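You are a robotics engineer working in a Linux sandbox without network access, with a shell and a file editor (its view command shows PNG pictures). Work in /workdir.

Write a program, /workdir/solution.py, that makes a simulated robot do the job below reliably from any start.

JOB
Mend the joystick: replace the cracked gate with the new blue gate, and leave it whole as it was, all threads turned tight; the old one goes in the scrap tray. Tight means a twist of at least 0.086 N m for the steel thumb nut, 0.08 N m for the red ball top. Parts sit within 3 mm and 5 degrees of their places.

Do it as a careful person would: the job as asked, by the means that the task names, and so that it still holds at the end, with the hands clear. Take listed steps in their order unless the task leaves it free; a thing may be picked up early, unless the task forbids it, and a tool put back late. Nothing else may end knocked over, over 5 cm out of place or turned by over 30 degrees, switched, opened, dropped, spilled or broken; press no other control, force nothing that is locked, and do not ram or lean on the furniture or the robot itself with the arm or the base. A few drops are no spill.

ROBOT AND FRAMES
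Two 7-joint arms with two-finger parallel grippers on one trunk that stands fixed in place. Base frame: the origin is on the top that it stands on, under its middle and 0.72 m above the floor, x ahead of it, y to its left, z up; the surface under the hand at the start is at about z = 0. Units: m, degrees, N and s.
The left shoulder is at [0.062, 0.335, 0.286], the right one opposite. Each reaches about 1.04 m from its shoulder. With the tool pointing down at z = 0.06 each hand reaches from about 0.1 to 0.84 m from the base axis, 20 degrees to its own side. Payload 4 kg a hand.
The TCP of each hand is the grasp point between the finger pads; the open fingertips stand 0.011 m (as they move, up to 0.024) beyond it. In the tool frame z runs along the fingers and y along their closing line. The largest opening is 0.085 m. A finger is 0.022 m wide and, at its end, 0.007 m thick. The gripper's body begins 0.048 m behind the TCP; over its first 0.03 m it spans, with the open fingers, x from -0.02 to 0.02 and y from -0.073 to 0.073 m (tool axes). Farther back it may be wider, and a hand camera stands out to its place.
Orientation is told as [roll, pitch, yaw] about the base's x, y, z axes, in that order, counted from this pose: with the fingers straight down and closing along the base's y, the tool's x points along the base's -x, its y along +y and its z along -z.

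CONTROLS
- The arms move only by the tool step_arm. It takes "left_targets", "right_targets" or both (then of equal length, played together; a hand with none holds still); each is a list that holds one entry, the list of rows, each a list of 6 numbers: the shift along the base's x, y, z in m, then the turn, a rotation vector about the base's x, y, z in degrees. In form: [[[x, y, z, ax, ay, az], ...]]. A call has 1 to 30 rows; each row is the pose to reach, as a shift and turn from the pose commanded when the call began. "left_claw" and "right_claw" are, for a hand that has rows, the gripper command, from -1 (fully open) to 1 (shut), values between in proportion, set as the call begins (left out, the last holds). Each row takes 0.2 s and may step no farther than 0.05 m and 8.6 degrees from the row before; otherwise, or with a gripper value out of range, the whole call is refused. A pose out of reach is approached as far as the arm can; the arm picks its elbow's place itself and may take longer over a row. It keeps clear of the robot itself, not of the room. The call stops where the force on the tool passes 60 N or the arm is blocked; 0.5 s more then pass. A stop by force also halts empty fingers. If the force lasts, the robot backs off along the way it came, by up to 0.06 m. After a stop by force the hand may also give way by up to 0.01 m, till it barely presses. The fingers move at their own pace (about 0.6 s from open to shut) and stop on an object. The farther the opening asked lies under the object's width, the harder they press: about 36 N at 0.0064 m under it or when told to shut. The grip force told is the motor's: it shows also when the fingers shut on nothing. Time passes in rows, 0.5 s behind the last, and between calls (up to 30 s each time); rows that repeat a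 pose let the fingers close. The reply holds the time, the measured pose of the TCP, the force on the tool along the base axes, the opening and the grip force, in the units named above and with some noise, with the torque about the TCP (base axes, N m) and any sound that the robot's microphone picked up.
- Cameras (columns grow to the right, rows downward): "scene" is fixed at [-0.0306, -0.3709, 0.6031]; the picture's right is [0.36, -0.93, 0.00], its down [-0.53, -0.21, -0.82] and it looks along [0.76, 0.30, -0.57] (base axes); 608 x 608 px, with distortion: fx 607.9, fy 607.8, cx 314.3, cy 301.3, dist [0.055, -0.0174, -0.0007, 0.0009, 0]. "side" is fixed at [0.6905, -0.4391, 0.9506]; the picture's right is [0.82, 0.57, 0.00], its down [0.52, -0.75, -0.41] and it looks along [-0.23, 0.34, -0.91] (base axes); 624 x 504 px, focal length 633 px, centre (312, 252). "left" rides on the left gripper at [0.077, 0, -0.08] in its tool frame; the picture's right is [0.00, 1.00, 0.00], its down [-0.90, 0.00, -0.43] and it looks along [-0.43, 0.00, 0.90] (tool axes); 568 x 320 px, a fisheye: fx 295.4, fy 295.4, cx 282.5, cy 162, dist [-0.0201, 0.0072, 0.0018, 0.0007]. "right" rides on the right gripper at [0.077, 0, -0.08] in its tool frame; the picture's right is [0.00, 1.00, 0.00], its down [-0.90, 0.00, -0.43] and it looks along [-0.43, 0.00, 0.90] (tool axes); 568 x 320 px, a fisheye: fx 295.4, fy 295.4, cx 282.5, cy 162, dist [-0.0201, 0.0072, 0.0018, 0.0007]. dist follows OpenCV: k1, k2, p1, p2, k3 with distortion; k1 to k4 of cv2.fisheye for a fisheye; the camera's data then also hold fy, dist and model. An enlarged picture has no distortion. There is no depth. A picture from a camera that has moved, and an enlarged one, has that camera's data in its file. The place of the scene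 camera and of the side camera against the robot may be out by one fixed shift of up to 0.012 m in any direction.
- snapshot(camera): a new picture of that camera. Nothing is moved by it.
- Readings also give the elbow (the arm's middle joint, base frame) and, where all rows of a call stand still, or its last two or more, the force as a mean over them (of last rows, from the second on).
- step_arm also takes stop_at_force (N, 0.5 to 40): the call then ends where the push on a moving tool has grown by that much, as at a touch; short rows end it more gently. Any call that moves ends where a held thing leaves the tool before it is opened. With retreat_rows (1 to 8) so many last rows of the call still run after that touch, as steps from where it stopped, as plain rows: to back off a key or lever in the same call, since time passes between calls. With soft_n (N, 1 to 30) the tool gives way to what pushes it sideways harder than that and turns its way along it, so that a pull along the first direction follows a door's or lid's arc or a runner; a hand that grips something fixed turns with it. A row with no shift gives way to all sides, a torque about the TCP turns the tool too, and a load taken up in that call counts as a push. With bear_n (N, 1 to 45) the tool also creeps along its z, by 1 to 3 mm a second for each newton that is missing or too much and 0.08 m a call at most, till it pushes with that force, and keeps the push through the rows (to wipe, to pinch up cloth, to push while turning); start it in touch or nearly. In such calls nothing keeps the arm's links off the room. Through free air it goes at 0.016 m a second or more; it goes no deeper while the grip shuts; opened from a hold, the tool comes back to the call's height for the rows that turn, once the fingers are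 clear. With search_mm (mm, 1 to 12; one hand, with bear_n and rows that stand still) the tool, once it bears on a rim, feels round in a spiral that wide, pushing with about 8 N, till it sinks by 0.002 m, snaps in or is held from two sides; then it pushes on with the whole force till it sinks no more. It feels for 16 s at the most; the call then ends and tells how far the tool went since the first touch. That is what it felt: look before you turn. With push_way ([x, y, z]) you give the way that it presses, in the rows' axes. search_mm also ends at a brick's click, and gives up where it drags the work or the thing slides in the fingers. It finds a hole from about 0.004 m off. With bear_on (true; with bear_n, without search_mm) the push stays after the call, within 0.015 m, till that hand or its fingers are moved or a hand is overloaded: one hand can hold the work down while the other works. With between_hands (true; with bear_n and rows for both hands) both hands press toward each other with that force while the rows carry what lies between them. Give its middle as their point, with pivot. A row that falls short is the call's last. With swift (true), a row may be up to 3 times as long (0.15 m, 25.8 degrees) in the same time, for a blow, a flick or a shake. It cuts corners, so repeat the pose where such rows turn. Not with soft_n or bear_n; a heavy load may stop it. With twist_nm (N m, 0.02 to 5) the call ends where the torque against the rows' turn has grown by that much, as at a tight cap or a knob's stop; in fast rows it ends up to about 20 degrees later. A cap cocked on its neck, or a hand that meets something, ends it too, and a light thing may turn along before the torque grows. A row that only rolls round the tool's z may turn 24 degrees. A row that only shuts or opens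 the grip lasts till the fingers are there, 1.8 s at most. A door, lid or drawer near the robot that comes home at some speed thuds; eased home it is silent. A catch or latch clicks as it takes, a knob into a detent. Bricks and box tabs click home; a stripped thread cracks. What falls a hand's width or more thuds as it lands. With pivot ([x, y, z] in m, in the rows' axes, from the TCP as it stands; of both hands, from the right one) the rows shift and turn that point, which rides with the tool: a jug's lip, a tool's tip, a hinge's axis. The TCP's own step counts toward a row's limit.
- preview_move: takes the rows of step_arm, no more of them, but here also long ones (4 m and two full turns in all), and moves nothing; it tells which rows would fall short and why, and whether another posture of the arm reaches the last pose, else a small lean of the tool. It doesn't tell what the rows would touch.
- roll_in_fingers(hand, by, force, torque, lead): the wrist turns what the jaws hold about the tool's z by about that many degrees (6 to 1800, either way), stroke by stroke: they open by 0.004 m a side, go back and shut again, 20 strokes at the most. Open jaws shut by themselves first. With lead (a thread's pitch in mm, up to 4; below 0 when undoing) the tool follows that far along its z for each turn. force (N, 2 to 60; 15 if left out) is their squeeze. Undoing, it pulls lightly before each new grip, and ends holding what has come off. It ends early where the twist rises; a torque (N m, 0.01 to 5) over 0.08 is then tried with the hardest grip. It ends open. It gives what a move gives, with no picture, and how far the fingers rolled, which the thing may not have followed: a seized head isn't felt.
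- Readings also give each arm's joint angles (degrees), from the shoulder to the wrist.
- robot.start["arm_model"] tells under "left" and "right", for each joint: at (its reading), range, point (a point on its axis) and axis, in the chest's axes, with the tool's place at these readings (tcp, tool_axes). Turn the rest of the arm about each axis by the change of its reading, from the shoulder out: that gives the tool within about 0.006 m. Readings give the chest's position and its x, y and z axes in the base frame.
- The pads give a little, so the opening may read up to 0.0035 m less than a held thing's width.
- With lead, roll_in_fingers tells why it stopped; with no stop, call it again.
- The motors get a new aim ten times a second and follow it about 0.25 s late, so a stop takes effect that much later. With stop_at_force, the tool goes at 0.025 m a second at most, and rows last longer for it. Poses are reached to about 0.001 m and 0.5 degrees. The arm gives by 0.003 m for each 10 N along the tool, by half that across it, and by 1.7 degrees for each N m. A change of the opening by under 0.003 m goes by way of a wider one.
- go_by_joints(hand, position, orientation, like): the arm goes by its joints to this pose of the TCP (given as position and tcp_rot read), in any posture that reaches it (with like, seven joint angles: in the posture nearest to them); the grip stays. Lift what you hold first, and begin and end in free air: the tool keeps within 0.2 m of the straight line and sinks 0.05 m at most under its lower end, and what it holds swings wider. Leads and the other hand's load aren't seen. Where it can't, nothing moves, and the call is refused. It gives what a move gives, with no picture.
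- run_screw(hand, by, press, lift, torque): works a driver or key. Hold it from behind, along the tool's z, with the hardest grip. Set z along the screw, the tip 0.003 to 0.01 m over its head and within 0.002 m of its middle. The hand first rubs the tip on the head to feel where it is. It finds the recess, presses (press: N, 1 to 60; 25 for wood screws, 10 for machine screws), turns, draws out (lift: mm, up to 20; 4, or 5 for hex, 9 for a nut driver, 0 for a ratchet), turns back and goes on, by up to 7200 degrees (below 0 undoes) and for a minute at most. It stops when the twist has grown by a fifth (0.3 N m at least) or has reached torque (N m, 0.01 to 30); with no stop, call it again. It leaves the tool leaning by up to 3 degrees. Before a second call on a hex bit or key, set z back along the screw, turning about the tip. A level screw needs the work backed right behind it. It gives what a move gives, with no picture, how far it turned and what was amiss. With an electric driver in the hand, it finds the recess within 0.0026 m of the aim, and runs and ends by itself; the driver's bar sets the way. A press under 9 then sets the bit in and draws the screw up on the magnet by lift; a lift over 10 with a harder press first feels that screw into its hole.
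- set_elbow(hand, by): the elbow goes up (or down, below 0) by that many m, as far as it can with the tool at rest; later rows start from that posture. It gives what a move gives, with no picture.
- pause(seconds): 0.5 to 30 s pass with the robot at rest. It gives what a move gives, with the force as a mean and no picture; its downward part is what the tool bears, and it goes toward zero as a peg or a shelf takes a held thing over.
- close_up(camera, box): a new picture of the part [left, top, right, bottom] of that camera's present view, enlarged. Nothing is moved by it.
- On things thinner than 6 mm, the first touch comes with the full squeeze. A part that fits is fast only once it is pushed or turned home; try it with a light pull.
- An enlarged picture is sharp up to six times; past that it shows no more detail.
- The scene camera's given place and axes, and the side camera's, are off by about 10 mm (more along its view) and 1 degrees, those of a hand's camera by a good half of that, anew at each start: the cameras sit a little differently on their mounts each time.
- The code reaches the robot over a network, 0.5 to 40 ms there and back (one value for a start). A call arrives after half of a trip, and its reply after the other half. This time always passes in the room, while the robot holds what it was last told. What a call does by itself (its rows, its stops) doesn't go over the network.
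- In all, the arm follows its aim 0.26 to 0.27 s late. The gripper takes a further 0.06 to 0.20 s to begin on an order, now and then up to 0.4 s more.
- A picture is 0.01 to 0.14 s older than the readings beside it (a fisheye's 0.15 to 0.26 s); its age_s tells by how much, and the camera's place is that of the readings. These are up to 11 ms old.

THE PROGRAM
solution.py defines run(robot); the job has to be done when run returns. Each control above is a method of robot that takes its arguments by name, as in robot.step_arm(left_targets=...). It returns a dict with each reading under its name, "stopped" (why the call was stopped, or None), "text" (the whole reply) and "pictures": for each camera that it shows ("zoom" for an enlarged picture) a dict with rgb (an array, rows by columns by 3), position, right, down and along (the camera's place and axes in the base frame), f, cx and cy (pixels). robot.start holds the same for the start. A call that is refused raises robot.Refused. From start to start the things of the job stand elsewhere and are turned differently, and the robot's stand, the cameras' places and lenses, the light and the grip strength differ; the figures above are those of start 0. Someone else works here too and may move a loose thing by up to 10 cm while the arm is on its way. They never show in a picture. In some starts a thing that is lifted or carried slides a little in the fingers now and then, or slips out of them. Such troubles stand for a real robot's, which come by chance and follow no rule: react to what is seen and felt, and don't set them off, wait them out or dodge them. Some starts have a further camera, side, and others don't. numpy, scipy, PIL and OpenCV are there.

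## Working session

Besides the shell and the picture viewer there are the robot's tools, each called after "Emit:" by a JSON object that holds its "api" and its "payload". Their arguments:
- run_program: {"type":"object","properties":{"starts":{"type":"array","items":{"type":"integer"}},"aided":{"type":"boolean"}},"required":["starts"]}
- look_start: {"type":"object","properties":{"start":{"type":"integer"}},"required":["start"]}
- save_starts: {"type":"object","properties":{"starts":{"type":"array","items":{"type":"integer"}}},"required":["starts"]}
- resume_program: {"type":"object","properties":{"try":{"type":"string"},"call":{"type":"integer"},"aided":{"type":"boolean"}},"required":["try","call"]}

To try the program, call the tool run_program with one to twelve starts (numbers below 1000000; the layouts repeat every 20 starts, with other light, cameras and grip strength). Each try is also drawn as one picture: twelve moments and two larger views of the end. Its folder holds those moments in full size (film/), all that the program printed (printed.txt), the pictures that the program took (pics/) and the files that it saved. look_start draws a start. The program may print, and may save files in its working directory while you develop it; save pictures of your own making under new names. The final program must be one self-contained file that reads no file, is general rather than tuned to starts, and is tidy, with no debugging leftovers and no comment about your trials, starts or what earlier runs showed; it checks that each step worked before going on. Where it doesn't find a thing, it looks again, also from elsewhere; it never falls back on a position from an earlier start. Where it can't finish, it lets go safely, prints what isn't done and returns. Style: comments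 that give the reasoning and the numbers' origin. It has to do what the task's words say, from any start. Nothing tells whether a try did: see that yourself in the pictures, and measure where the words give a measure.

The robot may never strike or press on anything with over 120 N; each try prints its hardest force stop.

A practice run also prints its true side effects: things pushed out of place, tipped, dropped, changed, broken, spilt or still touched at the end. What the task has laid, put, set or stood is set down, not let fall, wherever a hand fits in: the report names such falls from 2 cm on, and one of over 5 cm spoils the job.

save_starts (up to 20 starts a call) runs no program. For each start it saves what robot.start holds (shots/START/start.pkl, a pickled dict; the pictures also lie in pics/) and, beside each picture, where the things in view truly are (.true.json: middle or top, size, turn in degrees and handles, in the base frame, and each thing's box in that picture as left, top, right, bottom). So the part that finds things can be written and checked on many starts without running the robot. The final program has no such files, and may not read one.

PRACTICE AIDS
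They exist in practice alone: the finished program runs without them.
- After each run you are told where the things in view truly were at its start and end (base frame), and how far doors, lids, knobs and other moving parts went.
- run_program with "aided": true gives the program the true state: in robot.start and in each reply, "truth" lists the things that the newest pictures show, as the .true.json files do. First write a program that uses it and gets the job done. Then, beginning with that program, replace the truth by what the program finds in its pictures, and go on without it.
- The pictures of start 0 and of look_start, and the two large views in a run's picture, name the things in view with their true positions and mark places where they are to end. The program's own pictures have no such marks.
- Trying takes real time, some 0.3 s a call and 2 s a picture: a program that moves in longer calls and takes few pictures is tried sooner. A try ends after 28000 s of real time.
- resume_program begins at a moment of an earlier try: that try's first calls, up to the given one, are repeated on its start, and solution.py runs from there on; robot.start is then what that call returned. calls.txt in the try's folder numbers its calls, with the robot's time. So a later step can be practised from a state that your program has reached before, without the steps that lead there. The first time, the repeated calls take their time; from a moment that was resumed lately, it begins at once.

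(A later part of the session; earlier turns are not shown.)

```bash
cd /workdir && ls -la . dev dev/v2 && wc -l dev/*.py && cat dev/mk.sh && cat dev/head.py dev/dbg.py
```

```text
.:
total 104
drwxr-xr-x  7 agent agent  4096 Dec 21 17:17 .
drwxr-xr-x 22 root  root   4096 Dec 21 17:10 ..
drwxr-xr-x  3 agent agent  4096 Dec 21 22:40 dev
-rw-r--r--  1 agent agent   639 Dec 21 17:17 mont.py
drwxr-xr-x  2 agent agent  4096 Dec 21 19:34 pics
drwxr-xr-x 54 agent agent  4096 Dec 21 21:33 runs
drwxr-xr-x 22 agent agent  4096 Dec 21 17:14 shots
-rw-r--r--  1 agent agent 67514 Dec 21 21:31 solution.py
drwxr-xr-x  3 agent agent  4096 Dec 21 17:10 start0
-rw-r--r--  1 agent agent  1007 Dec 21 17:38 truth.py

dev:
total 264
drwxr-xr-x 3 agent agent  4096 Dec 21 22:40 .
drwxr-xr-x 7 agent agent  4096 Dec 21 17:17 ..
-rw-r--r-- 1 agent agent  9563 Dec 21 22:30 arm.py
-rw-r--r-- 1 agent agent  1911 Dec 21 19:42 dbg.py
-rw-r--r-- 1 agent agent  2891 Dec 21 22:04 drops.pkl
-rw-r--r-- 1 agent agent   987 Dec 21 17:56 e1.py
-rw-r--r-- 1 agent agent 12029 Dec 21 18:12 e2.py
-rw-r--r-- 1 agent agent 15595 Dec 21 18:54 e3.py
-rw-r--r-- 1 agent agent  2398 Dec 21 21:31 e4.py
-rw-r--r-- 1 agent agent  6830 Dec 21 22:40 fallen.py
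-rw-r--r-- 1 agent agent  2555 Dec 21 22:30 head.py
-rw-r--r-- 1 agent agent 33073 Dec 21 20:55 job.py
-rw-r--r-- 1 agent agent 33073 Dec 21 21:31 job_v1.py
-rw-r--r-- 1 agent agent   943 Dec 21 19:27 l1.py
-rwxr-xr-x 1 agent agent   377 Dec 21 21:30 lg.sh
-rw-r--r-- 1 agent agent   223 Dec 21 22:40 mk.sh
-rw-r--r-- 1 agent agent   428 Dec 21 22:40 off.py
-rw-r--r-- 1 agent agent 10787 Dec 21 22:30 see.py
-rw-r--r-- 1 agent agent  1166 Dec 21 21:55 slides.py
-rw-r--r-- 1 agent agent  4466 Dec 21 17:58 t1.py
-rw-r--r-- 1 agent agent   786 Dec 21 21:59 t10.py
-rw-r--r-- 1 agent agent   804 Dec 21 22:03 t11.py
-rw-r--r-- 1 agent agent   923 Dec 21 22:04 t12.py
-rw-r--r-- 1 agent agent  2514 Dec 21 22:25 t13.py
-rw-r--r-- 1 agent agent  1074 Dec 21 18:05 t2.py
-rw-r--r-- 1 agent agent  1636 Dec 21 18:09 t3.py
-rw-r--r-- 1 agent agent   881 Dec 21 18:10 t4.py
-rw-r--r-- 1 agent agent  1559 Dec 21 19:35 t5.py
-rw-r--r-- 1 agent agent   731 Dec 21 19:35 t6.py
-rw-r--r-- 1 agent agent  1493 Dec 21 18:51 t7.py
-rw-r--r-- 1 agent agent   832 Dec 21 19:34 t8.py
-rw-r--r-- 1 agent agent  1005 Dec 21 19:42 t9.py
-rw-r--r-- 1 agent agent 14014 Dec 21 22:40 things.py
-rw-r--r-- 1 agent agent  1510 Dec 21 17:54 v0.py
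drwxr-xr-x 2 agent agent  4096 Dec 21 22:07 v2
-rw-r--r-- 1 agent agent  3717 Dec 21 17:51 x0.py

dev/v2:
total 80
drwxr-xr-x 2 agent agent  4096 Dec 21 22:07 .
drwxr-xr-x 3 agent agent  4096 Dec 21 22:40 ..
-rw-r--r-- 1 agent agent  8040 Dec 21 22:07 arm.py
-rw-r--r-- 1 agent agent  2271 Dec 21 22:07 head.py
-rw-r--r-- 1 agent agent 33073 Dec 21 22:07 job.py
-rw-r--r-- 1 agent agent 10324 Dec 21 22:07 see.py
-rw-r--r-- 1 agent agent  9584 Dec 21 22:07 things.py
   207 dev/arm.py
    22 dev/dbg.py
    13 dev/e1.py
   190 dev/e2.py
   240 dev/e3.py
    42 dev/e4.py
   113 dev/fallen.py
    64 dev/head.py
   653 dev/job.py
   653 dev/job_v1.py
    18 dev/l1.py
     8 dev/off.py
   221 dev/see.py
    18 dev/slides.py
    66 dev/t1.py
    12 dev/t10.py
     9 dev/t11.py
    14 dev/t12.py
    33 dev/t13.py
    16 dev/t2.py
    34 dev/t3.py
    12 dev/t4.py
    23 dev/t5.py
     9 dev/t6.py
    18 dev/t7.py
    12 dev/t8.py
    17 dev/t9.py
   280 dev/things.py
    26 dev/v0.py
    65 dev/x0.py
  3108 total
cd /workdir; cat dev/head.py dev/dbg.py dev/arm.py dev/see.py dev/things.py dev/fallen.py dev/job.py > solution.py; python3 -m pyflakes solution.py 2>/dev/null; python3 -c "import ast;ast.parse(open('solution.py').read())"
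"""Mend the joystick: take the stack apart, scrap the cracked gate, and rebuild it on the blue one.

The right arm does all of it, since the left one doesn't reach the shaft. Everything is found
with that hand's camera, whose mounting error is first measured on the joystick's own buttons.
Lengths are in metres and angles in degrees.
"""

import itertools
from contextlib import suppress

import cv2
import numpy as np
from scipy.fft import fft2, ifft2
from scipy.ndimage import gaussian_filter, gaussian_filter1d, maximum_filter
from scipy.optimize import least_squares
from scipy.spatial.transform import Rotation as Rot

# The robot, from its data sheet and its arm model.
FULL_OPENING = 0.0853
SHOULDER = np.array([0.06, -0.33, 0.286])
WRIST_BEHIND_TCP, WRIST_REACH = 0.3095, 0.726  # at that reach the elbow is still a little bent
CAMERA_AT, CAMERA_ALONG = np.array([0.077, 0, -0.08]), np.array([-0.43, 0, 0.903])

# The kit's dimensions. Heights count from the table top. The case's frame has its origin on the
# shaft, x towards the buttons and y along the studs; the board's has x along its length.
BOARD_Z, RAIL_Z, TRAY_FLOOR, WELL_Z, CASE_Z = 0.007, 0.015, 0.004, 0.037, 0.05
STUD_TOP_Z, SHAFT_TOP_Z = 0.064, 0.092
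BUTTON_Z, BUTTON_RADIUS = 0.056, 0.013
BUTTONS = np.array([[x / 1000, y / 1000, BUTTON_Z] for x, y in
                    [(88, 26), (127, 35), (166, 35), (88, -14), (127, -5), (166, -5)]])
BUTTON_COLOURS = [(0.9, 0.1, 0.1), (0.9, 0.7, 0.1), (0.1, 0.6, 0.2)] + [(1, 1, 1)] * 3
STUDS = np.array([[0, -0.04], [0, 0.04]])
BALL_CENTRE_Z, BALL_RADIUS = 0.0975, 0.0175
NUT_TOP_Z, BORE_RADIUS = 0.065, 0.00285
THREAD_TURNS = 6  # from first bite to seat, for the nuts and the ball alike

# At this height of the TCP, fingertips and load pass 15 mm or more over the stack.
TRAVEL_Z = 0.155
# Parts are carried this low over what is in their way: a part that slips out then has no far
# fall, and one that has only slid down the pads (8 mm at the most) still passes.
CARRY_GAP = 0.012
# How far the hand can lean near the table before its camera, or its body, comes down on that.
LEAN_RANGE = -25, 60

# Parts of the hand camera's picture that are enlarged: its middle, and between the fingers.
MIDDLE, FINGERS = [164, 40, 404, 280], [164, 80, 404, 320]


class Unfinished(Exception):
    """A step did not work."""


def wrap(angle, period=360.0):
    return (angle + period / 2) % period - period / 2


def unit(vector):
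    return vector / max(np.linalg.norm(vector), 1e-12)


def up(height):
    return np.array([0.0, 0.0, height])


import pickle as _pickle, time as _time
_log=open('log.txt','w'); _n=[0]
def log(*a): _log.write(' '.join(map(str,a))+'\n'); _log.flush()
def _extra(r):
    return ' | '.join(l for l in r['text'].split('\n') if not l.startswith(('t:','left_','right_','chest','right joints allow','left joints allow'))).replace('(right hand): the force on the tool changed by as much as was asked','FORCE').replace("; the commanded pose now lies on the row's line, as far along as the tool got",'')
_truth={}
def trace(a,rows,width,options):
    r=a.reply; h=a.side
    o={k:v for k,v in options.items() if 'claw' not in k} if isinstance(options,dict) else options
    m='' if rows is None else f"{len(rows)}x{np.round(rows[-1,:3]*1000,1).tolist()}{'/%.0f'%np.linalg.norm(rows[-1,3:]) if rows[-1,3:].any() else ''}"
    log(f"""  t={r['t']:.1f} {m} {'' if width is None else 'w%.1f'%(width*1000)} {o or ''} -> {np.round(a.position*1000,1).tolist()} {r[h+'_tcp_rot']} F={r.get(h+'_mean force',r[h+'_force'])} Tz={r[h+'_ft_torque'][2]} o={r[h+'_opening']*1000:.1f} g={r[h+'_finger_force']} j7={a.read("joint angles")[6]}""",_extra(r))
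    seen={}
    for t in r.get('truth',[]):
        if 'centre' not in t or 'shirt' in t['name']: continue
        k=t['name']; seen[k]=seen.get(k,0)+1; k+=str(seen[k]); v=(t['centre'],t.get('yaw'),t.get('tilt'))
        if _truth.get(k)!=v: log('        true',k,*v); _truth[k]=v
def keep(job,reply,box):
    import inspect as _i
    _n[0]+=1; n='p%03d_%s_%s'%(_n[0],_i.stack()[2].function,job.held.name.split()[0] if job.held else '')
    p=dict(reply['pictures']['right' if box is None else 'zoom']); cv2.imwrite(n+'.png',p.pop('rgb')[...,::-1]); arm=job.arm
    p.update(tcp=arm.position,rot=arm.read('tcp_rot'),truth=reply.get('truth'),opening=arm.opening,mount=job.mount,case=job.case,held=job.held and job.held.name,grasp=job.grasp)
    _pickle.dump(p,open(n+'.pkl','wb')); log('  pic',n)
```

```bash
cd /workdir && cat dev/arm.py dev/see.py
```

```text
# --------------------------------------------------------------------------- the arm

def attitude(yaw, lean=0.0, bank=0.0):
    """Turn from the fingers-down pose. A lean turns about the fingers' closing line and, if
    positive, raises the camera's side of the hand; a bank tips that line itself."""
    return Rot.from_euler("yxz", [lean, bank, yaw], degrees=True)


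def angles_of(rot):
    return rot.as_euler("yxz", degrees=True)[[2, 0, 1]]


def tool_axes(rot):
    return rot.as_matrix() @ np.diag([-1.0, 1.0, -1.0])


def tip_length(width):
    """How far the fingertips stand beyond the TCP: 11 mm when open, 24 mm when shut.

    In between they swing on links of 57.5 mm that start 37 mm out of line."""
    return 0.011 + np.sqrt(0.0575 ** 2 - (0.037 - (FULL_OPENING - width) / 2) ** 2) - 0.044


def hand_shape(width):
    """Points all over the hand, counted from the TCP in the fingers-down pose."""
    tips, pads = -tip_length(width), width / 2
    boxes = [((-0.011, pads, tips), (0.011, pads + 0.008, tips + 0.018), 0.008),  # pads
             ((-0.014, pads, tips + 0.018), (0.014, pads + 0.022, tips + 0.04), 0.008),  # their backs
             ((-0.02, pads, tips + 0.04), (0.02, pads + 0.036, 0.048), 0.008),  # links
             ((-0.02, 0, 0.048), (0.02, 0.073, 0.078), 0.008),  # body
             ((-0.1, 0, 0.055), (-0.02, 0.025, 0.11), 0.01),  # camera
             ((-0.06, 0, 0.078), (0.06, 0.06, WRIST_BEHIND_TCP), 0.02)]  # wrist
    half = np.array([point for low, high, spacing in boxes for point in itertools.product(
        *(np.linspace(a, b, int(np.ceil((b - a) / spacing)) + 1) for a, b in zip(low, high)))])
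    return np.concatenate([half, half * [1, -1, 1]])


def tcp_for_tips(point, angles, width):
    """The TCP's place that puts the fingertips at a point; of leaning ones, their low corner."""
    return point - tool_axes(attitude(*angles)) @ [-0.011 * np.sign(angles[1]), 0, tip_length(width)]


def tcp_for_view(point, angles):
    """The TCP's place at travel height from which a point is in the middle of the picture."""
    axes = tool_axes(attitude(*angles))
    eye, along = axes @ CAMERA_AT, axes @ CAMERA_ALONG
    return point - eye - along * (point[2] - TRAVEL_Z - eye[2]) / along[2]


def within_reach(tcp, angles):
    wrist = tcp + attitude(*angles).apply(up(WRIST_BEHIND_TCP))
    return np.linalg.norm(wrist - SHOULDER, axis=-1) < WRIST_REACH


def can_come_down_on(tcp, angles):
    return within_reach(tcp, angles) and within_reach(np.array([*tcp[:2], TRAVEL_Z]), angles)


def outward_yaw(point):
    """The yaw that turns the camera away from the shoulder. Joint 7 is then in mid range."""
    return np.degrees(np.arctan2(point[1] - SHOULDER[1], point[0] - SHOULDER[0])) - 180


def wrist_yaw(yaw, point):
    """The same direction, told within the one turn that joint 7 has at that point."""
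    return outward_yaw(point) + wrap(yaw - outward_yaw(point))


class Arm:
    """Absolute moves for one arm. Rows count from the commanded pose, so that is tracked here.

    The yaw is kept unwrapped, because joint 7 has ends and the short way round may be barred."""

    def __init__(self, robot, side):
        self.robot, self.side = robot, side
        self.reply = robot.start
        self.yaw, self.tilts = self.read("tcp_rot")[2], np.zeros(2)  # the tilts are lean and bank
        self.load = None  # the width of what the fingers hold
        self.adopt_measured()

    def read(self, name):
        return np.array(self.reply[f"{self.side}_{name}"], float)

    @property
    def position(self):
        return self.read("position")

    @property
    def rot(self):
        return Rot.from_euler("xyz", self.read("tcp_rot"), degrees=True)

    @property
    def opening(self):
        return float(self.read("opening"))

    def adopt_measured(self):
        self.aim, self.aim_rot, self.landings = self.position, self.rot, 1
        self.yaw += wrap(angles_of(self.rot)[0] - self.yaw)

    def note_landing(self):
        """In free air a move ends about 0.6 mm from its aim, anew each time. So the mean of the
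        landings since the last contact tells where the commanded pose really is."""
        self.landings = min(self.landings + 1, 12)
        self.aim = self.aim + (self.position - self.aim) / self.landings

    def check_load(self):
        # The pads give by up to 3.5 mm; fingers that are further shut have lost their load.
        if self.load and self.opening < self.load - 0.004:
            self.load = None
            raise Unfinished("it slipped out of the fingers")

    def play(self, rows, width=None, **options):
        """One step_arm call; True if it ran to its last row."""
        rows = np.array(rows, float)
        if width is not None:
            options[f"{self.side}_claw"] = float(np.clip(1 - 2 * width / FULL_OPENING, -1, 1))
            self.load = None
        self.reply = self.robot.step_arm(**{f"{self.side}_targets": [rows.tolist()]}, **options)
        trace(self, rows, width, options)  #DEV
        whole = not self.reply["stopped"] and "out of reach" not in self.reply["text"]
        shift, turn = rows[-1, :3], rows[-1, 3:]
        if whole:
            self.aim = self.aim + shift
            self.aim_rot = Rot.from_rotvec(turn, degrees=True) * self.aim_rot
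        elif "on the row's line" in self.reply["text"] and not turn.any():
            self.aim = self.aim + unit(shift) * (unit(shift) @ (self.position - self.aim))
            self.landings = 0
        else:
            self.adopt_measured()
        if "bear_n" in options:
            self.aim[2], self.landings = self.position[2], 0
        self.check_load()
        return whole

    def move(self, to, angles=None, width=None, via=(), step=0.04, rest=0, **options):
        """Straight to a place, by way of any poses (place and three angles) given as via. Without
        angles the hand keeps its attitude. With stop_at_force it returns False at a touch; any
        other move that ends early is a failure."""
        poses, turning = [np.array([*self.aim, self.yaw, *self.tilts])], angles is not None
        offset = attitude(*poses[0][3:]).inv() * self.aim_rot
        for stop in [*via, np.array([*to, *([*angles, 0][:3] if turning else poses[0][3:])])]:
            # 7.5 degrees a row leave room under the limit of 8.6 for righting a small offset.
            change = stop - poses[-1]
            count = max(1, np.linalg.norm(change[:3]) / step, np.abs(change[3:]).sum() / 7.5,
                        np.degrees(offset.magnitude()) * turning / (len(via) + 1))
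            poses += list(np.linspace(poses[-1], stop, int(np.ceil(count)) + 1)[1:])
        last = len(poses) - 1
        for indices in np.array_split(np.arange(1, last + 1), np.ceil(last / 26)):
            rows = []
            for i in indices:
                turn = attitude(*poses[i][3:]) * offset ** (1 - i / last) * self.aim_rot.inv()
                rows.append([*(poses[i][:3] - self.aim), *turn.as_rotvec(degrees=True) * turning])
            self.yaw, self.tilts = poses[indices[-1]][3], poses[indices[-1]][4:]
            whole = False
            try:
                whole = self.play(rows + rows[-1:] * rest, width, **options)
            finally:
                if turning and not whole:
                    self.tilts = angles_of(self.rot)[1:]
            if not whole:
                if "stop_at_force" in options:
                    return False
                raise Unfinished(f"the arm stopped short ({self.reply['stopped'] or 'out of reach'})")
        return True

    def feel_to(self, to, force=4, step=0.005):
        """Slowly to a place; False where something is touched on the way. The forces stay under
        the 5 N or so at which the case begins to slide."""
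        return self.move(to, step=step, stop_at_force=force)

    def roll(self, degrees, pace=23.0, **options):
        """Turn about the fingers' axis, clockwise from above if positive; returns the angle made."""
        begin, count = self.yaw, max(1, int(np.ceil(abs(degrees) / pace)))
        for steps in np.array_split(np.full(count, degrees / count), np.ceil(count / 30)):
            axis, yaw, wrist = tool_axes(self.aim_rot)[:, 2], self.yaw, self.read("joint angles")[6]
            self.yaw -= steps.sum()
            whole = False
            try:
                whole = self.play([[0, 0, 0, *(axis * angle)] for angle in steps.cumsum()], **options)
            finally:
                if not whole:
                    # Joint 7 tells roughly how far the hand got, the tool's yaw then exactly.
                    rough = yaw + self.read("joint angles")[6] - wrist
                    self.yaw = rough + wrap(self.read("tcp_rot")[2] - rough)
            if not whole:
                break
        return begin - self.yaw

    def fingers(self, width):
        self.play([np.zeros(6)], width)

    def wait(self):
        self.reply = self.robot.pause(seconds=0.5)
        self.check_load()

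    def by_joints(self, position, yaw, lean):
        """To a pose in the elbow-up posture, with joint 7 where the unwrapped yaw puts it."""
        outward = outward_yaw(position)
        self.reply = self.robot.go_by_joints(
            hand=self.side, position=position.tolist(),
            orientation=attitude(yaw, lean).as_euler("xyz", degrees=True).tolist(),
            like=[outward + 180, 35.0, 0.0, 65.0, 0.0, 80.0, yaw - outward])
        trace(self, None, None, "joints")  #DEV
        self.yaw, self.tilts = yaw, np.array([lean, 0])
        self.adopt_measured()


# --------------------------------------------------------------------------- pictures

class View:
    """One picture of the hand's camera, with the geometry that relates it to the room."""

    def __init__(self, picture, mount):
        self.picture = picture
        self.rgb = picture["rgb"].astype(np.float32)
        self.focal = np.array([picture["f"], picture.get("fy", picture["f"])])
        self.middle = np.array([picture["cx"], picture["cy"]])
        self.fisheye = picture["dist"] if picture.get("model") == "fisheye" else None
        u, _, vt = np.linalg.svd(np.column_stack([picture[k] for k in ("right", "down", "along")]))
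        self.given_axes = u @ vt
        self.remount(mount)

    def remount(self, mount):
        """Correct the given camera pose by a shift and a turn, both in the camera's own axes."""
        self.eye = self.picture["position"] + self.given_axes @ mount[:3]
        self.axes = self.given_axes @ Rot.from_rotvec(mount[3:]).as_matrix()

    def project(self, points):
        q = (np.asarray(points) - self.eye) @ self.axes
        if self.fisheye is None:
            return q[..., :2] / q[..., 2:] * self.focal + self.middle
        radius = np.hypot(q[..., 0], q[..., 1]) + 1e-12
        angle = np.arctan2(radius, q[..., 2])
        bent = angle * np.polyval([*self.fisheye[::-1], 1], angle ** 2)
        return q[..., :2] * (bent / radius)[..., None] * self.focal + self.middle

    def sample(self, points):
        """The colours seen at a grid of points; black outside the picture."""
        pixels = self.project(points).astype(np.float32)
        return cv2.remap(self.rgb, pixels[..., 0], pixels[..., 1], cv2.INTER_LINEAR)

    def pixels_per_metre(self, point):
        return self.focal[0] / np.linalg.norm(point - self.eye)

    def ball_outline(self, centre, radius):
        """The circle on a sphere along which the lines of sight graze it."""
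        sight = centre - self.eye
        share = radius / np.linalg.norm(sight)
        across = unit(np.cross(self.axes[:, 1], sight))
        ring = np.outer(RING[:, 0], across) + np.outer(RING[:, 1], np.cross(across, unit(sight)))
        return centre - sight * share ** 2 + radius * np.sqrt(1 - share ** 2) * ring


RING = np.array([[np.cos(a), np.sin(a), 0] for a in np.linspace(0, 2 * np.pi, 48, endpoint=False)])


def place(pose, points):
    """Points given in the frame of a level pose (x, y, yaw), in the base frame."""
    return attitude(pose[2]).apply(points) + [pose[0], pose[1], 0]


def local(pose, points):
    """The other way round: the x and the y of points in the frame of a level pose."""
    spun = ((points[..., :2] - pose[:2]) @ [1, 1j]) * np.exp(-1j * np.radians(pose[2]))
    return np.array([spun.real, spun.imag])


def grid(centre, half, z, cell):
    """Points on a level plane: x grows with the column, y with the row."""
    xs, ys = (c + np.arange(-h, h + cell / 2, cell) for c, h in zip(centre, half))
    return np.stack([*np.meshgrid(xs, ys), np.full((len(ys), len(xs)), z)], axis=-1)


def outward(outline):
    """The outward normals of a closed curve."""
    tangents = np.roll(outline, -1, axis=0) - np.roll(outline, 1, axis=0)
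    normals = tangents[:, ::-1] * [1, -1] / np.linalg.norm(tangents, axis=1, keepdims=True)
    return normals * np.sign(np.sum((outline - outline.mean(axis=0)) * normals))


def edge_offsets(image, curve, reach):
    """For each point of a closed curve: its outward normal, how far along it the edge lies, and
    how steep that is. A plain image must fall outwards; a colour image may change any way."""
    normals, steps = outward(curve), np.arange(-reach - 3, reach + 3.01, 0.25)
    probes = (curve[:, None] + normals[:, None] * steps[:, None]).astype(np.float32)
    profiles = cv2.remap(image, probes[..., 0], probes[..., 1], cv2.INTER_LINEAR,
                         borderMode=cv2.BORDER_REPLICATE)
    slopes = gaussian_filter1d(profiles, 3, order=1, axis=1)[:, 11:-11] * 4
    slopes = -slopes if slopes.ndim == 2 else np.linalg.norm(slopes, axis=2)
    rows, best = np.arange(len(curve)), slopes[:, 1:-1].argmax(axis=1) + 1
    before, peak, after = (slopes[rows, best + i] for i in (-1, 0, 1))
    vertex = np.clip((before - after) / np.minimum(before - 2 * peak + after, -1e-9), -2, 2) / 8
    inside = ((curve > 2) & (curve < np.array(image.shape[1::-1]) - 3)).all(axis=1)
    return normals, steps[11:-11][best] + vertex, peak * inside


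def fit_outline(draw, guess, spread, reaches, close=0.6):
    """Fit parameters so that the curves which draw() returns, as (image, pixels), lie on edges.

    Spread is how far each parameter is expected to be off, reaches are the search widths in
    pixels, round by round. Returns the parameters and the share of points that agree."""
    guess, spread = np.array(guess, float), np.array(spread, float)
    x = guess.copy()
    for reach in reaches:
        curves = draw(x)
        found = [edge_offsets(image, curve, reach) for image, curve in curves]
        normals, offsets, steep = (np.concatenate(column) for column in zip(*found))
        pixels = np.concatenate([curve for _, curve in curves])
        moved = [np.concatenate([curve for _, curve in draw(x + nudge / 100)])
                 for nudge in np.diag(spread)]
        slope = np.column_stack([((m - pixels) * normals).sum(axis=1) * 100 for m in moved])
        seen = steep > max(1.0, 0.15 * np.percentile(steep, 75))  # grain alone gives about 1
        weights = seen.astype(float)
        for _ in range(8):
            weighted = slope.T * weights
            step = np.linalg.solve(weighted @ slope + 0.25 * np.eye(len(x)),
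                                   weighted @ offsets + 0.25 * (guess - x) / spread)
            misses = np.abs(offsets - slope @ step)
            scale = max(0.15, 1.5 * np.median(misses[seen])) if seen.any() else 1.0
            weights = seen / (1 + (misses / scale) ** 2)
        x += step * spread
    return x, float(np.mean(seen & (misses < close)))


def find_disc(view, image, outline, reaches):
    """The pixel at the middle of a round mark near this outline, or None if it isn't clear."""
    curve = view.project(outline)
    middle = view.project(outline.mean(axis=0))
    x, share = fit_outline(lambda x: [(image, middle + x[:2] + (curve - middle) * x[2])],
                           [0, 0, 1], [5, 5, 0.2], reaches)
    return middle + x[:2] if share > 0.8 and abs(x[2] - 1) < 0.2 else None


def edge_field(image):
    """The directions of an image's edges as complex numbers. Doubled angles ignore which side is
    brighter; weak edges count less, strong ones alike."""
    gy, gx = np.gradient(gaussian_filter(image, (0.8, 0.8, 0)), axis=(0, 1))
    return ((gx + 1j * gy) ** 2).sum(axis=2) / ((gx ** 2 + gy ** 2).sum(axis=2) + 4.0 ** 2)


# Tints are in per cent of the brightness, so that shade doesn't move an edge. The 30 keeps the
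# grain in black places from counting as colour.

def redness(rgb):
    return 100 * (rgb[..., 0] - rgb[..., 1:].max(axis=-1)) / (rgb.max(axis=-1) + 30)


def blueness(rgb):
    return 100 * (rgb[..., 2] - rgb[..., 0]) / (rgb.max(axis=-1) + 30)


def yellowness(rgb):
    return 100 * (rgb[..., :2].min(axis=-1) - rgb[..., 2]) / (rgb.max(axis=-1) + 30)


def best_match(image, stamp, turns):
    """Where and how turned a stamp fits a level image best: score, column, row, turn."""
    size = len(stamp)
    padded = cv2.copyMakeBorder(image, *[size // 2] * 4, cv2.BORDER_REPLICATE)
    best = (-1.0, 0, 0, 0.0)
    for turn in turns:
        spin = cv2.getRotationMatrix2D((size // 2, size // 2), -turn, 1)
        scores = cv2.matchTemplate(padded, cv2.warpAffine(stamp, spin, (size, size)),
                                   cv2.TM_CCOEFF_NORMED)
        _, score, _, (column, row) = cv2.minMaxLoc(scores)
        best = max(best, (score, column, row, float(turn)))
    return best


# --------------------------------------------------------------------------- the case

def spot_case(view, around, half):
    """A rough pose of the case from the pattern of its six buttons, or None."""
    cell, middle = 0.002, BUTTONS.mean(axis=0) * [1, 1, 0]
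    marks = grid(middle, (0.064, 0.064), BUTTON_Z, cell)
    stamp = np.zeros(marks.shape, np.float32)
    for button, colour in zip(BUTTONS, BUTTON_COLOURS):
        stamp[np.linalg.norm(marks - button, axis=-1) < BUTTON_RADIUS] = colour
    points = grid(around, half, BUTTON_Z, cell)
    # Only what stands out of its surroundings is kept, so that the pale board doesn't count.
    image = cv2.morphologyEx(view.sample(points), cv2.MORPH_TOPHAT, np.ones((19, 19), np.uint8))
    score, column, row, turn = best_match(image, stamp, range(-180, 180, 4))
    if score < 0.5:
        return None
    return np.array([*(points[row, column] - attitude(turn).apply(middle))[:2], turn])


def see_buttons(view, pose, reach):
    """Pairs of a button's place on the case and the pixel where it is seen."""
    bright, pairs = view.rgb.max(axis=2), []
    for button in BUTTONS:
        outline = place(pose, button + BUTTON_RADIUS * RING)
        wide = reach * view.pixels_per_metre(outline[0])
        pixel = find_disc(view, bright, outline, [max(wide, 2), max(wide / 2, 2), 1.5])
        if pixel is not None:
            pairs.append((button, pixel))
    return pairs


def see_stack(view, pose):
    """The same for the ball and the nuts' bores, which tie the buttons to the shaft."""
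    ball = np.array([0, 0, BALL_CENTRE_Z])
    marks = [(ball, redness(view.rgb), view.ball_outline(place(pose, ball), BALL_RADIUS), 4)]
    for stud in STUDS:
        bore = np.array([*stud, NUT_TOP_Z])
        marks.append((bore, -view.rgb.max(axis=2), place(pose, bore + BORE_RADIUS * RING), 2))
    pairs = [(point, find_disc(view, image, outline, [reach, 1.5]))
             for point, image, outline, reach in marks]
    return [(point, pixel) for point, pixel in pairs if pixel is not None]


def adjust(sightings, pose, mount, free_mount):
    """Bundle adjustment of the case's pose, and of the camera's mount if that is free, over
    (view, pairs). Returns pose, mount and the typical miss in pixels."""
    def misses(x):
        errors = []
        for view, pairs in sightings:
            view.remount(x[3:] if free_mount else mount)
            points, pixels = map(np.array, zip(*pairs))
            errors.append((view.project(place(x[:3], points)) - pixels).ravel())
        return np.concatenate(errors)

    guess = np.concatenate([pose, mount if free_mount else []])
    scale = np.array([0.001, 0.001, 0.5] + [0.001] * 3 + [0.005] * 3)[:len(guess)]
    x = least_squares(misses, guess, loss="soft_l1", f_scale=0.2, x_scale=scale).x
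    return x[:3], x[3:] if free_mount else mount, float(np.percentile(np.abs(misses(x)), 80))
```

```bash
cd /workdir && cat dev/things.py
```

```text
# --------------------------------------------------------------------------- loose things

def circle(radius):
    return RING[:, :2] * radius


def oblong(width, length, corner=0.002):
    """Points along a rectangle's sides, short of its rounded corners."""
    corners = np.array([[-1, -1], [1, -1], [1, 1], [-1, 1]]) * [width / 2, length / 2]
    return np.concatenate([np.linspace(a + unit(b - a) * corner, b - unit(b - a) * corner, 24)
                           for a, b in zip(corners, np.roll(corners, -1, axis=0))])


def at_height(outline, z):
    return np.insert(outline, 2, z, axis=1)


def directions(count):
    """So many unit vectors, spread evenly by the golden angle."""
    z, turn = np.linspace(1, -1, count), np.arange(count) * np.pi * (3 - np.sqrt(5))
    return np.column_stack([np.sqrt(1 - z * z) * np.cos(turn), np.sqrt(1 - z * z) * np.sin(turn), z])


def standing_along(axis):
    """The least turn that points a thing's own z this way."""
    return Rot.from_rotvec(unit(np.cross(up(1), axis) + [1e-9, 0, 0]) * np.arccos(np.clip(axis[2], -1, 1)))


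class Thing:
    """A box, or a cylinder if it is as wide as long. Its origin is the middle of its underside.

    Each edge is (outline, low, high, side): a wall between two heights, facing out (1) or into
    a hole (-1). A thing with a tint is seen by that colour, and must show it. It counts as found
    where the share `needs` of its edges is seen; the rest may be hidden, or lost in shadow."""

    slack = 0.0015  # how far its edges may lie off their outlines

    def __init__(self, name, size, edges=(), tint=None, needs=0.55):
        self.name, self.size, self.edges = name, np.array(size), edges
        self.tint, self.needs = tint, needs
        self.round = bool(size[0] == size[1])
        self.at, self.yaw, self.rot = None, 0.0, attitude(0)

    def lay(self, at, yaw, rot=None):
        self.at, self.yaw, self.rot = np.array(at, float), yaw, attitude(yaw) if rot is None else rot
        return self

    @property
    def pose(self):
        return np.array([*self.at[:2], self.yaw])

    @property
    def upright(self):
        return self.rot.apply(up(1))[2] > np.cos(np.radians(15 if self.round else 5))

    def distance(self, points):
        """How far points are from it, seen from above; below 0 within it."""
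        x, y = np.abs(local(self.pose, points))
        if self.round:
            return np.hypot(x, y) - self.size[0] / 2
        return np.maximum(x - self.size[0] / 2, y - self.size[1] / 2)

    def curves(self, view, at, rot):
        """Where its edges show: of a wall that faces the camera the foot, else the top."""
        eye, curves = rot.inv().apply(view.eye - at)[:2], []
        for outline, low, high, side in self.edges:
            facing = side * np.sum((eye - outline) * outward(outline), axis=1) > 0
            curves.append(view.project(at + rot.apply(at_height(outline, np.where(facing, low, high)))))
        return curves

    def fit(self, view, posed, guesses, spread, reach):
        """Fit its edges, from the guess that lies best on the picture's; posed(x) gives its place
        and turn for the parameters x. Returns these and the share of the edges that agree."""
        images = [view.rgb if self.tint is None else side * self.tint(view.rgb)
                  for *_, side in self.edges]
        scale = view.pixels_per_metre(posed(guesses[0])[0])

        def draw(x):
            return list(zip(images, self.curves(view, *posed(x))))

        def support(x):
            steep = np.concatenate([edge_offsets(*curve, 1)[2] for curve in draw(x)]).clip(0)
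            return np.mean(steep / (steep + 4))

        reaches = [max(reach * scale * share, 1.5) for share in (1, 0.7, 0.4, 0.2)]
        return fit_outline(draw, max(guesses, key=support), spread, reaches, max(0.7, scale * self.slack))

    def has_its_colour(self, view, at, rot):
        if self.tint is None:
            return True
        points = at + rot.apply(at_height(0.85 * self.edges[0][0], self.size[2] / 2))
        return np.median(self.tint(view.sample(points[None]))) > 35

    def candidates(self, view, around, half, z, count):
        """Level poses at a height where the directions of the picture's edges best match its own."""
        cell = float(np.clip(self.size[1] / 60, 0.001, 0.004))
        points = grid(around, half, z + self.edges[0][2], cell)
        image = view.sample(points)
        field = edge_field(image if self.tint is None else self.tint(image)[..., None])
        outlines = [edge[0] for edge in self.edges if edge[2] == self.edges[0][2]]
        marks = np.concatenate(outlines) @ [1, 1j] / cell
        normals = np.concatenate([outward(outline) for outline in outlines]) @ [1, 1j]
        radius = int(np.abs(marks).max()) + 2
        turns, scores = [0] if self.round else np.arange(-90, 90, 2.0), []
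        for turn in turns:
            spin = np.exp(1j * np.radians(turn))
            stamp = np.zeros((2 * radius + 1,) * 2, complex)
            spots = np.round(marks * spin) + radius * (1 + 1j)
            np.add.at(stamp, (spots.imag.astype(int), spots.real.astype(int)), (normals * spin) ** 2)
            scores.append(sum(cv2.filter2D(part(field).astype(np.float32), -1, part(stamp),
                                           borderType=cv2.BORDER_CONSTANT)
                              for part in (np.real, np.imag)) / len(marks))
        best, turn_at = np.max(scores, axis=0), np.argmax(scores, axis=0)
        peaks = np.argwhere((best == maximum_filter(best, 9)) & (best > 0.15))
        peaks = sorted(map(tuple, peaks), key=lambda peak: -best[peak])[:count]
        return [(points[peak], turns[turn_at[peak]]) for peak in peaks]

    def search(self, view, around, half, levels, floor):
        """Where it may stand upright in this picture, the likeliest first: (share, place, yaw) each.

        It is sought at each of the levels; floor(point) tells how high it would really rest."""
        def posed(x):
            return x[:3], attitude(x[3]) * Rot.from_rotvec([*x[4:], 0], degrees=True)

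        found, reach = [], float(np.clip(self.size[1] / 25, 0.0015, 0.006))
        for level in levels:
            for point, yaw in self.candidates(view, around, half, level, 5):
                z, sight = floor(point), point - view.eye
                guess = np.array([*(point + sight * (z - level) / sight[2])[:2], z, yaw, 0, 0])
                x, share = self.fit(view, posed, [guess], [reach, reach, 2e-5, 3, 0.01, 0.01], reach)
                if share < self.needs and not self.round:
                    # It may lie a little aslant, across a rail or the board's edge.
                    x, share = self.fit(view, posed, [guess], [reach, reach, 0.002, 3, 2, 2], reach)
                    share -= 0.05
                if self.has_its_colour(view, x[:3], attitude(x[3])):
                    found.append((share, x[:3], x[3]))
        return sorted(found, key=lambda sighting: -sighting[0])


class Part(Thing):
    """A part of the stack. Its solid is a list of (width, length, low, high); the fingers hold the
    first of these, with their tips `hold` over the part's underside: as deep as what it rests on
    allows. Its seat is in the case's frame, and its entry is the height of the tip that it must
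    go over."""

    slack = 0.0004

    def __init__(self, name, solid, edges, seat, entry, hold, pitch=0.0, **looks):
        super().__init__(name, np.max(solid, axis=0)[[0, 1, 3]], edges, **looks)
        self.solid, self.seat, self.entry = solid, np.array(seat), entry
        self.width, self.hold, self.pitch = solid[0][0], hold, pitch
        self.middle = up(self.size[2] / 2)
        self.on_stack = True
        self.astray = False  # it got away, and may lie anyhow

    @property
    def drop_height(self):
        """How high its underside is when it has slid on as far as it goes without turning."""
        return self.seat[2] + THREAD_TURNS * self.pitch

    @property
    def finger_room(self):
        """Its floor space with the open fingers round it, up to the case's height."""
        return np.array([self.width + 0.044, max(self.size[1], 0.04)])

    def outline(self, width, length):
        return circle(width / 2)[::2] if self.round else oblong(width, length)[1::3]

    def shape(self):
        """Points all over it, in its own frame."""
        return np.concatenate([at_height(share * self.outline(width, length), z)
                               for width, length, *heights in self.solid
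                               for z in heights for share in (0.35, 0.7, 1)])

    def attitudes(self):
        """The ways it may lie, near enough to each other for its edges to match to 2 mm."""
        if self.round:
            return [standing_along(axis) for axis in directions(240)]
        slants = [(0, 0), *((0, a) for a in (-35, -15, 15, 35)), *((a, 0) for a in (-60, -40, -20, 20, 40, 60))]
        return [attitude(yaw, *slant) for yaw in range(0, 180, 4) for slant in slants]

    def showing_edges(self, sight):
        """Points, from its middle, on the edges that show from a direction; and the edges' ways."""
        across = unit(np.cross(sight, up(1)))
        rings = [(outline[::3], z) for outline, *_, side in self.edges if side < 0 for z in (0, self.size[2])]
        flanks = []
        for width, length, low, high in self.solid:
            # A knurl stands 0.5 mm out from the faces, and shows as stripes from the side.
            knurled = self.pitch and low > 0
            rings += [(self.outline(width - 0.001 * bool(knurled), length), z) for z in (low, high)]
            stripes = (-0.6, -0.3, 0, 0.3, 0.6) if knurled and abs(sight[2]) < 0.6 else ()
            flanks += [width / 2 * (s * across + np.sqrt(1 - s * s) * np.cross(up(1), across)) + up(z)
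                       for s in (-1, 1, *stripes) * self.round
                       for z in np.arange(low + 0.001, high, 0.0015 if abs(s) == 1 else 0.003)]
        points = np.vstack([at_height(*ring) for ring in rings] + flanks)
        ways = np.vstack([np.cross(at_height(outward(ring), 0), up(1)) for ring, _ in rings] + [up(1)] * len(flanks))
        # An edge is hidden where its line of sight enters the solid, and useless if seen end on.
        x, y, z = np.moveaxis(points[:, None] + np.outer(np.arange(0.001, 0.03, 0.001), sight), 2, 0)
        hidden = np.linalg.norm(np.cross(ways, sight), axis=1) < 0.4
        for width, length, low, high in self.solid:
            inside = width / 2 - np.hypot(x, y) if self.round else np.minimum(width / 2 - abs(x), length / 2 - abs(y))
            hidden |= ((inside > 0.0002) & (z > low + 2e-5) & (z < high - 2e-5)).any(axis=1)
        return points[~hidden] - self.middle, ways[~hidden]


class Ball(Part):
    """A sphere with a flat, 3 mm deep, round its bore. Its outline is the same in any attitude."""

    slack = 0.0008  # its glossy rim mirrors what is round it

    def __init__(self):
        solid = [(0.035, 0.035, 0.013, 0.016), (0.03, 0.03, 0.0055, 0.0235), (0.0196, 0.0196, 0, 0.032)]
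        super().__init__("ball top", solid, [(circle(BALL_RADIUS), 0.0145, 0.0145, 1)], (0, 0, 0.083),
                         SHAFT_TOP_Z, 0.0047, pitch=0.001, tint=redness)
        self.middle = up(0.0145)

    def curves(self, view, at, rot):
        return [view.project(view.ball_outline(at + rot.apply(self.middle), BALL_RADIUS - 0.0003))]

    def attitudes(self):
        return [attitude(0)]

    def showing_edges(self, sight):
        ring = standing_along(sight).apply(RING)
        return ring * BALL_RADIUS, np.cross(ring, sight)

    def bore(self, views, centre):
        """The direction in which its bore shows, as a dark spot 6 mm wide; or None."""
        ways = directions(1500)
        rings = np.array([standing_along(way).apply(RING[::6]) for way in ways])
        darkness, seen = np.zeros((2, len(ways)))
        for view in views:
            inner, outer = (view.sample(centre + self.middle[2] * ways[:, None] + radius * rings)[..., 0]
                            for radius in (0.0015, 0.0048))
            facing = ways @ unit(view.eye - centre) > 0.4
            darkness += facing * (1 - inner.max(axis=1) / (np.percentile(outer, 25, axis=1) + 1))
            seen += facing
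        darkness /= np.maximum(seen, 1)
        log("BORE", round(darkness.max(), 2), np.round(ways[darkness.argmax()], 2))  #DEV
        return ways[darkness.argmax()] if darkness.max() > 0.4 else None


def plate(name, size, hole, seat_z, hold, tint=None):
    # The bevel takes 0.2 mm off each side. Only in the clear plate do the stud holes show well.
    edges = [(oblong(size[0] - 0.0004, size[1] - 0.0004), 0, size[2], 1), (circle(hole), 0, size[2], -1)]
    if tint is None:
        edges += [(circle(0.0033)[::2] + stud, 0, size[2], -1) for stud in STUDS]
    return Part(name, [(*size[:2], 0, size[2])], edges, (0, 0, seat_z), STUD_TOP_Z, hold, tint=tint)


def gate(name, tint):
    return plate(name, (0.054, 0.1, 0.01), 0.0105, WELL_Z, 0.0018, tint)


def gate_cover():
    return plate("gate cover", (0.058, 0.106, 0.006), 0.0097, 0.047, 0.001)


def thumb_nut(name, stud):
    solid = [(0.0197, 0.0197, 0.003, 0.012), (0.013, 0.013, 0, 0.003)]
    edges = [(circle(0.00925), 0.012, 0.012, 1), (circle(BORE_RADIUS), 0.012, 0.012, -1)]
    return Part(name, solid, edges, (*stud, 0.053), STUD_TOP_Z, 0.0026, pitch=0.0008, needs=0.8)


def dust_sleeve():
    solid = [(0.0152, 0.0152, 0.003, 0.028), (0.032, 0.032, 0, 0.003)]
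    edges = [(circle(0.0075), 0.028, 0.028, 1), (circle(0.005), 0.028, 0.028, -1),
             (circle(0.016), 0, 0.002, 1)]
    return Part("dust sleeve", solid, edges, (0, 0, 0.053), SHAFT_TOP_Z, 0.0105)


def scrap_tray():
    return Thing("scrap tray", (0.1, 0.14, 0.025), [(oblong(0.098, 0.137, 0.01), 0.005, 0.025, 1)],
                 tint=redness, needs=0.7)


def repair_board():
    return Thing("board", (0.6, 0.3, BOARD_Z), [(oblong(0.6, 0.3, 0.01), 0, BOARD_Z, 1)], needs=0.68)
```

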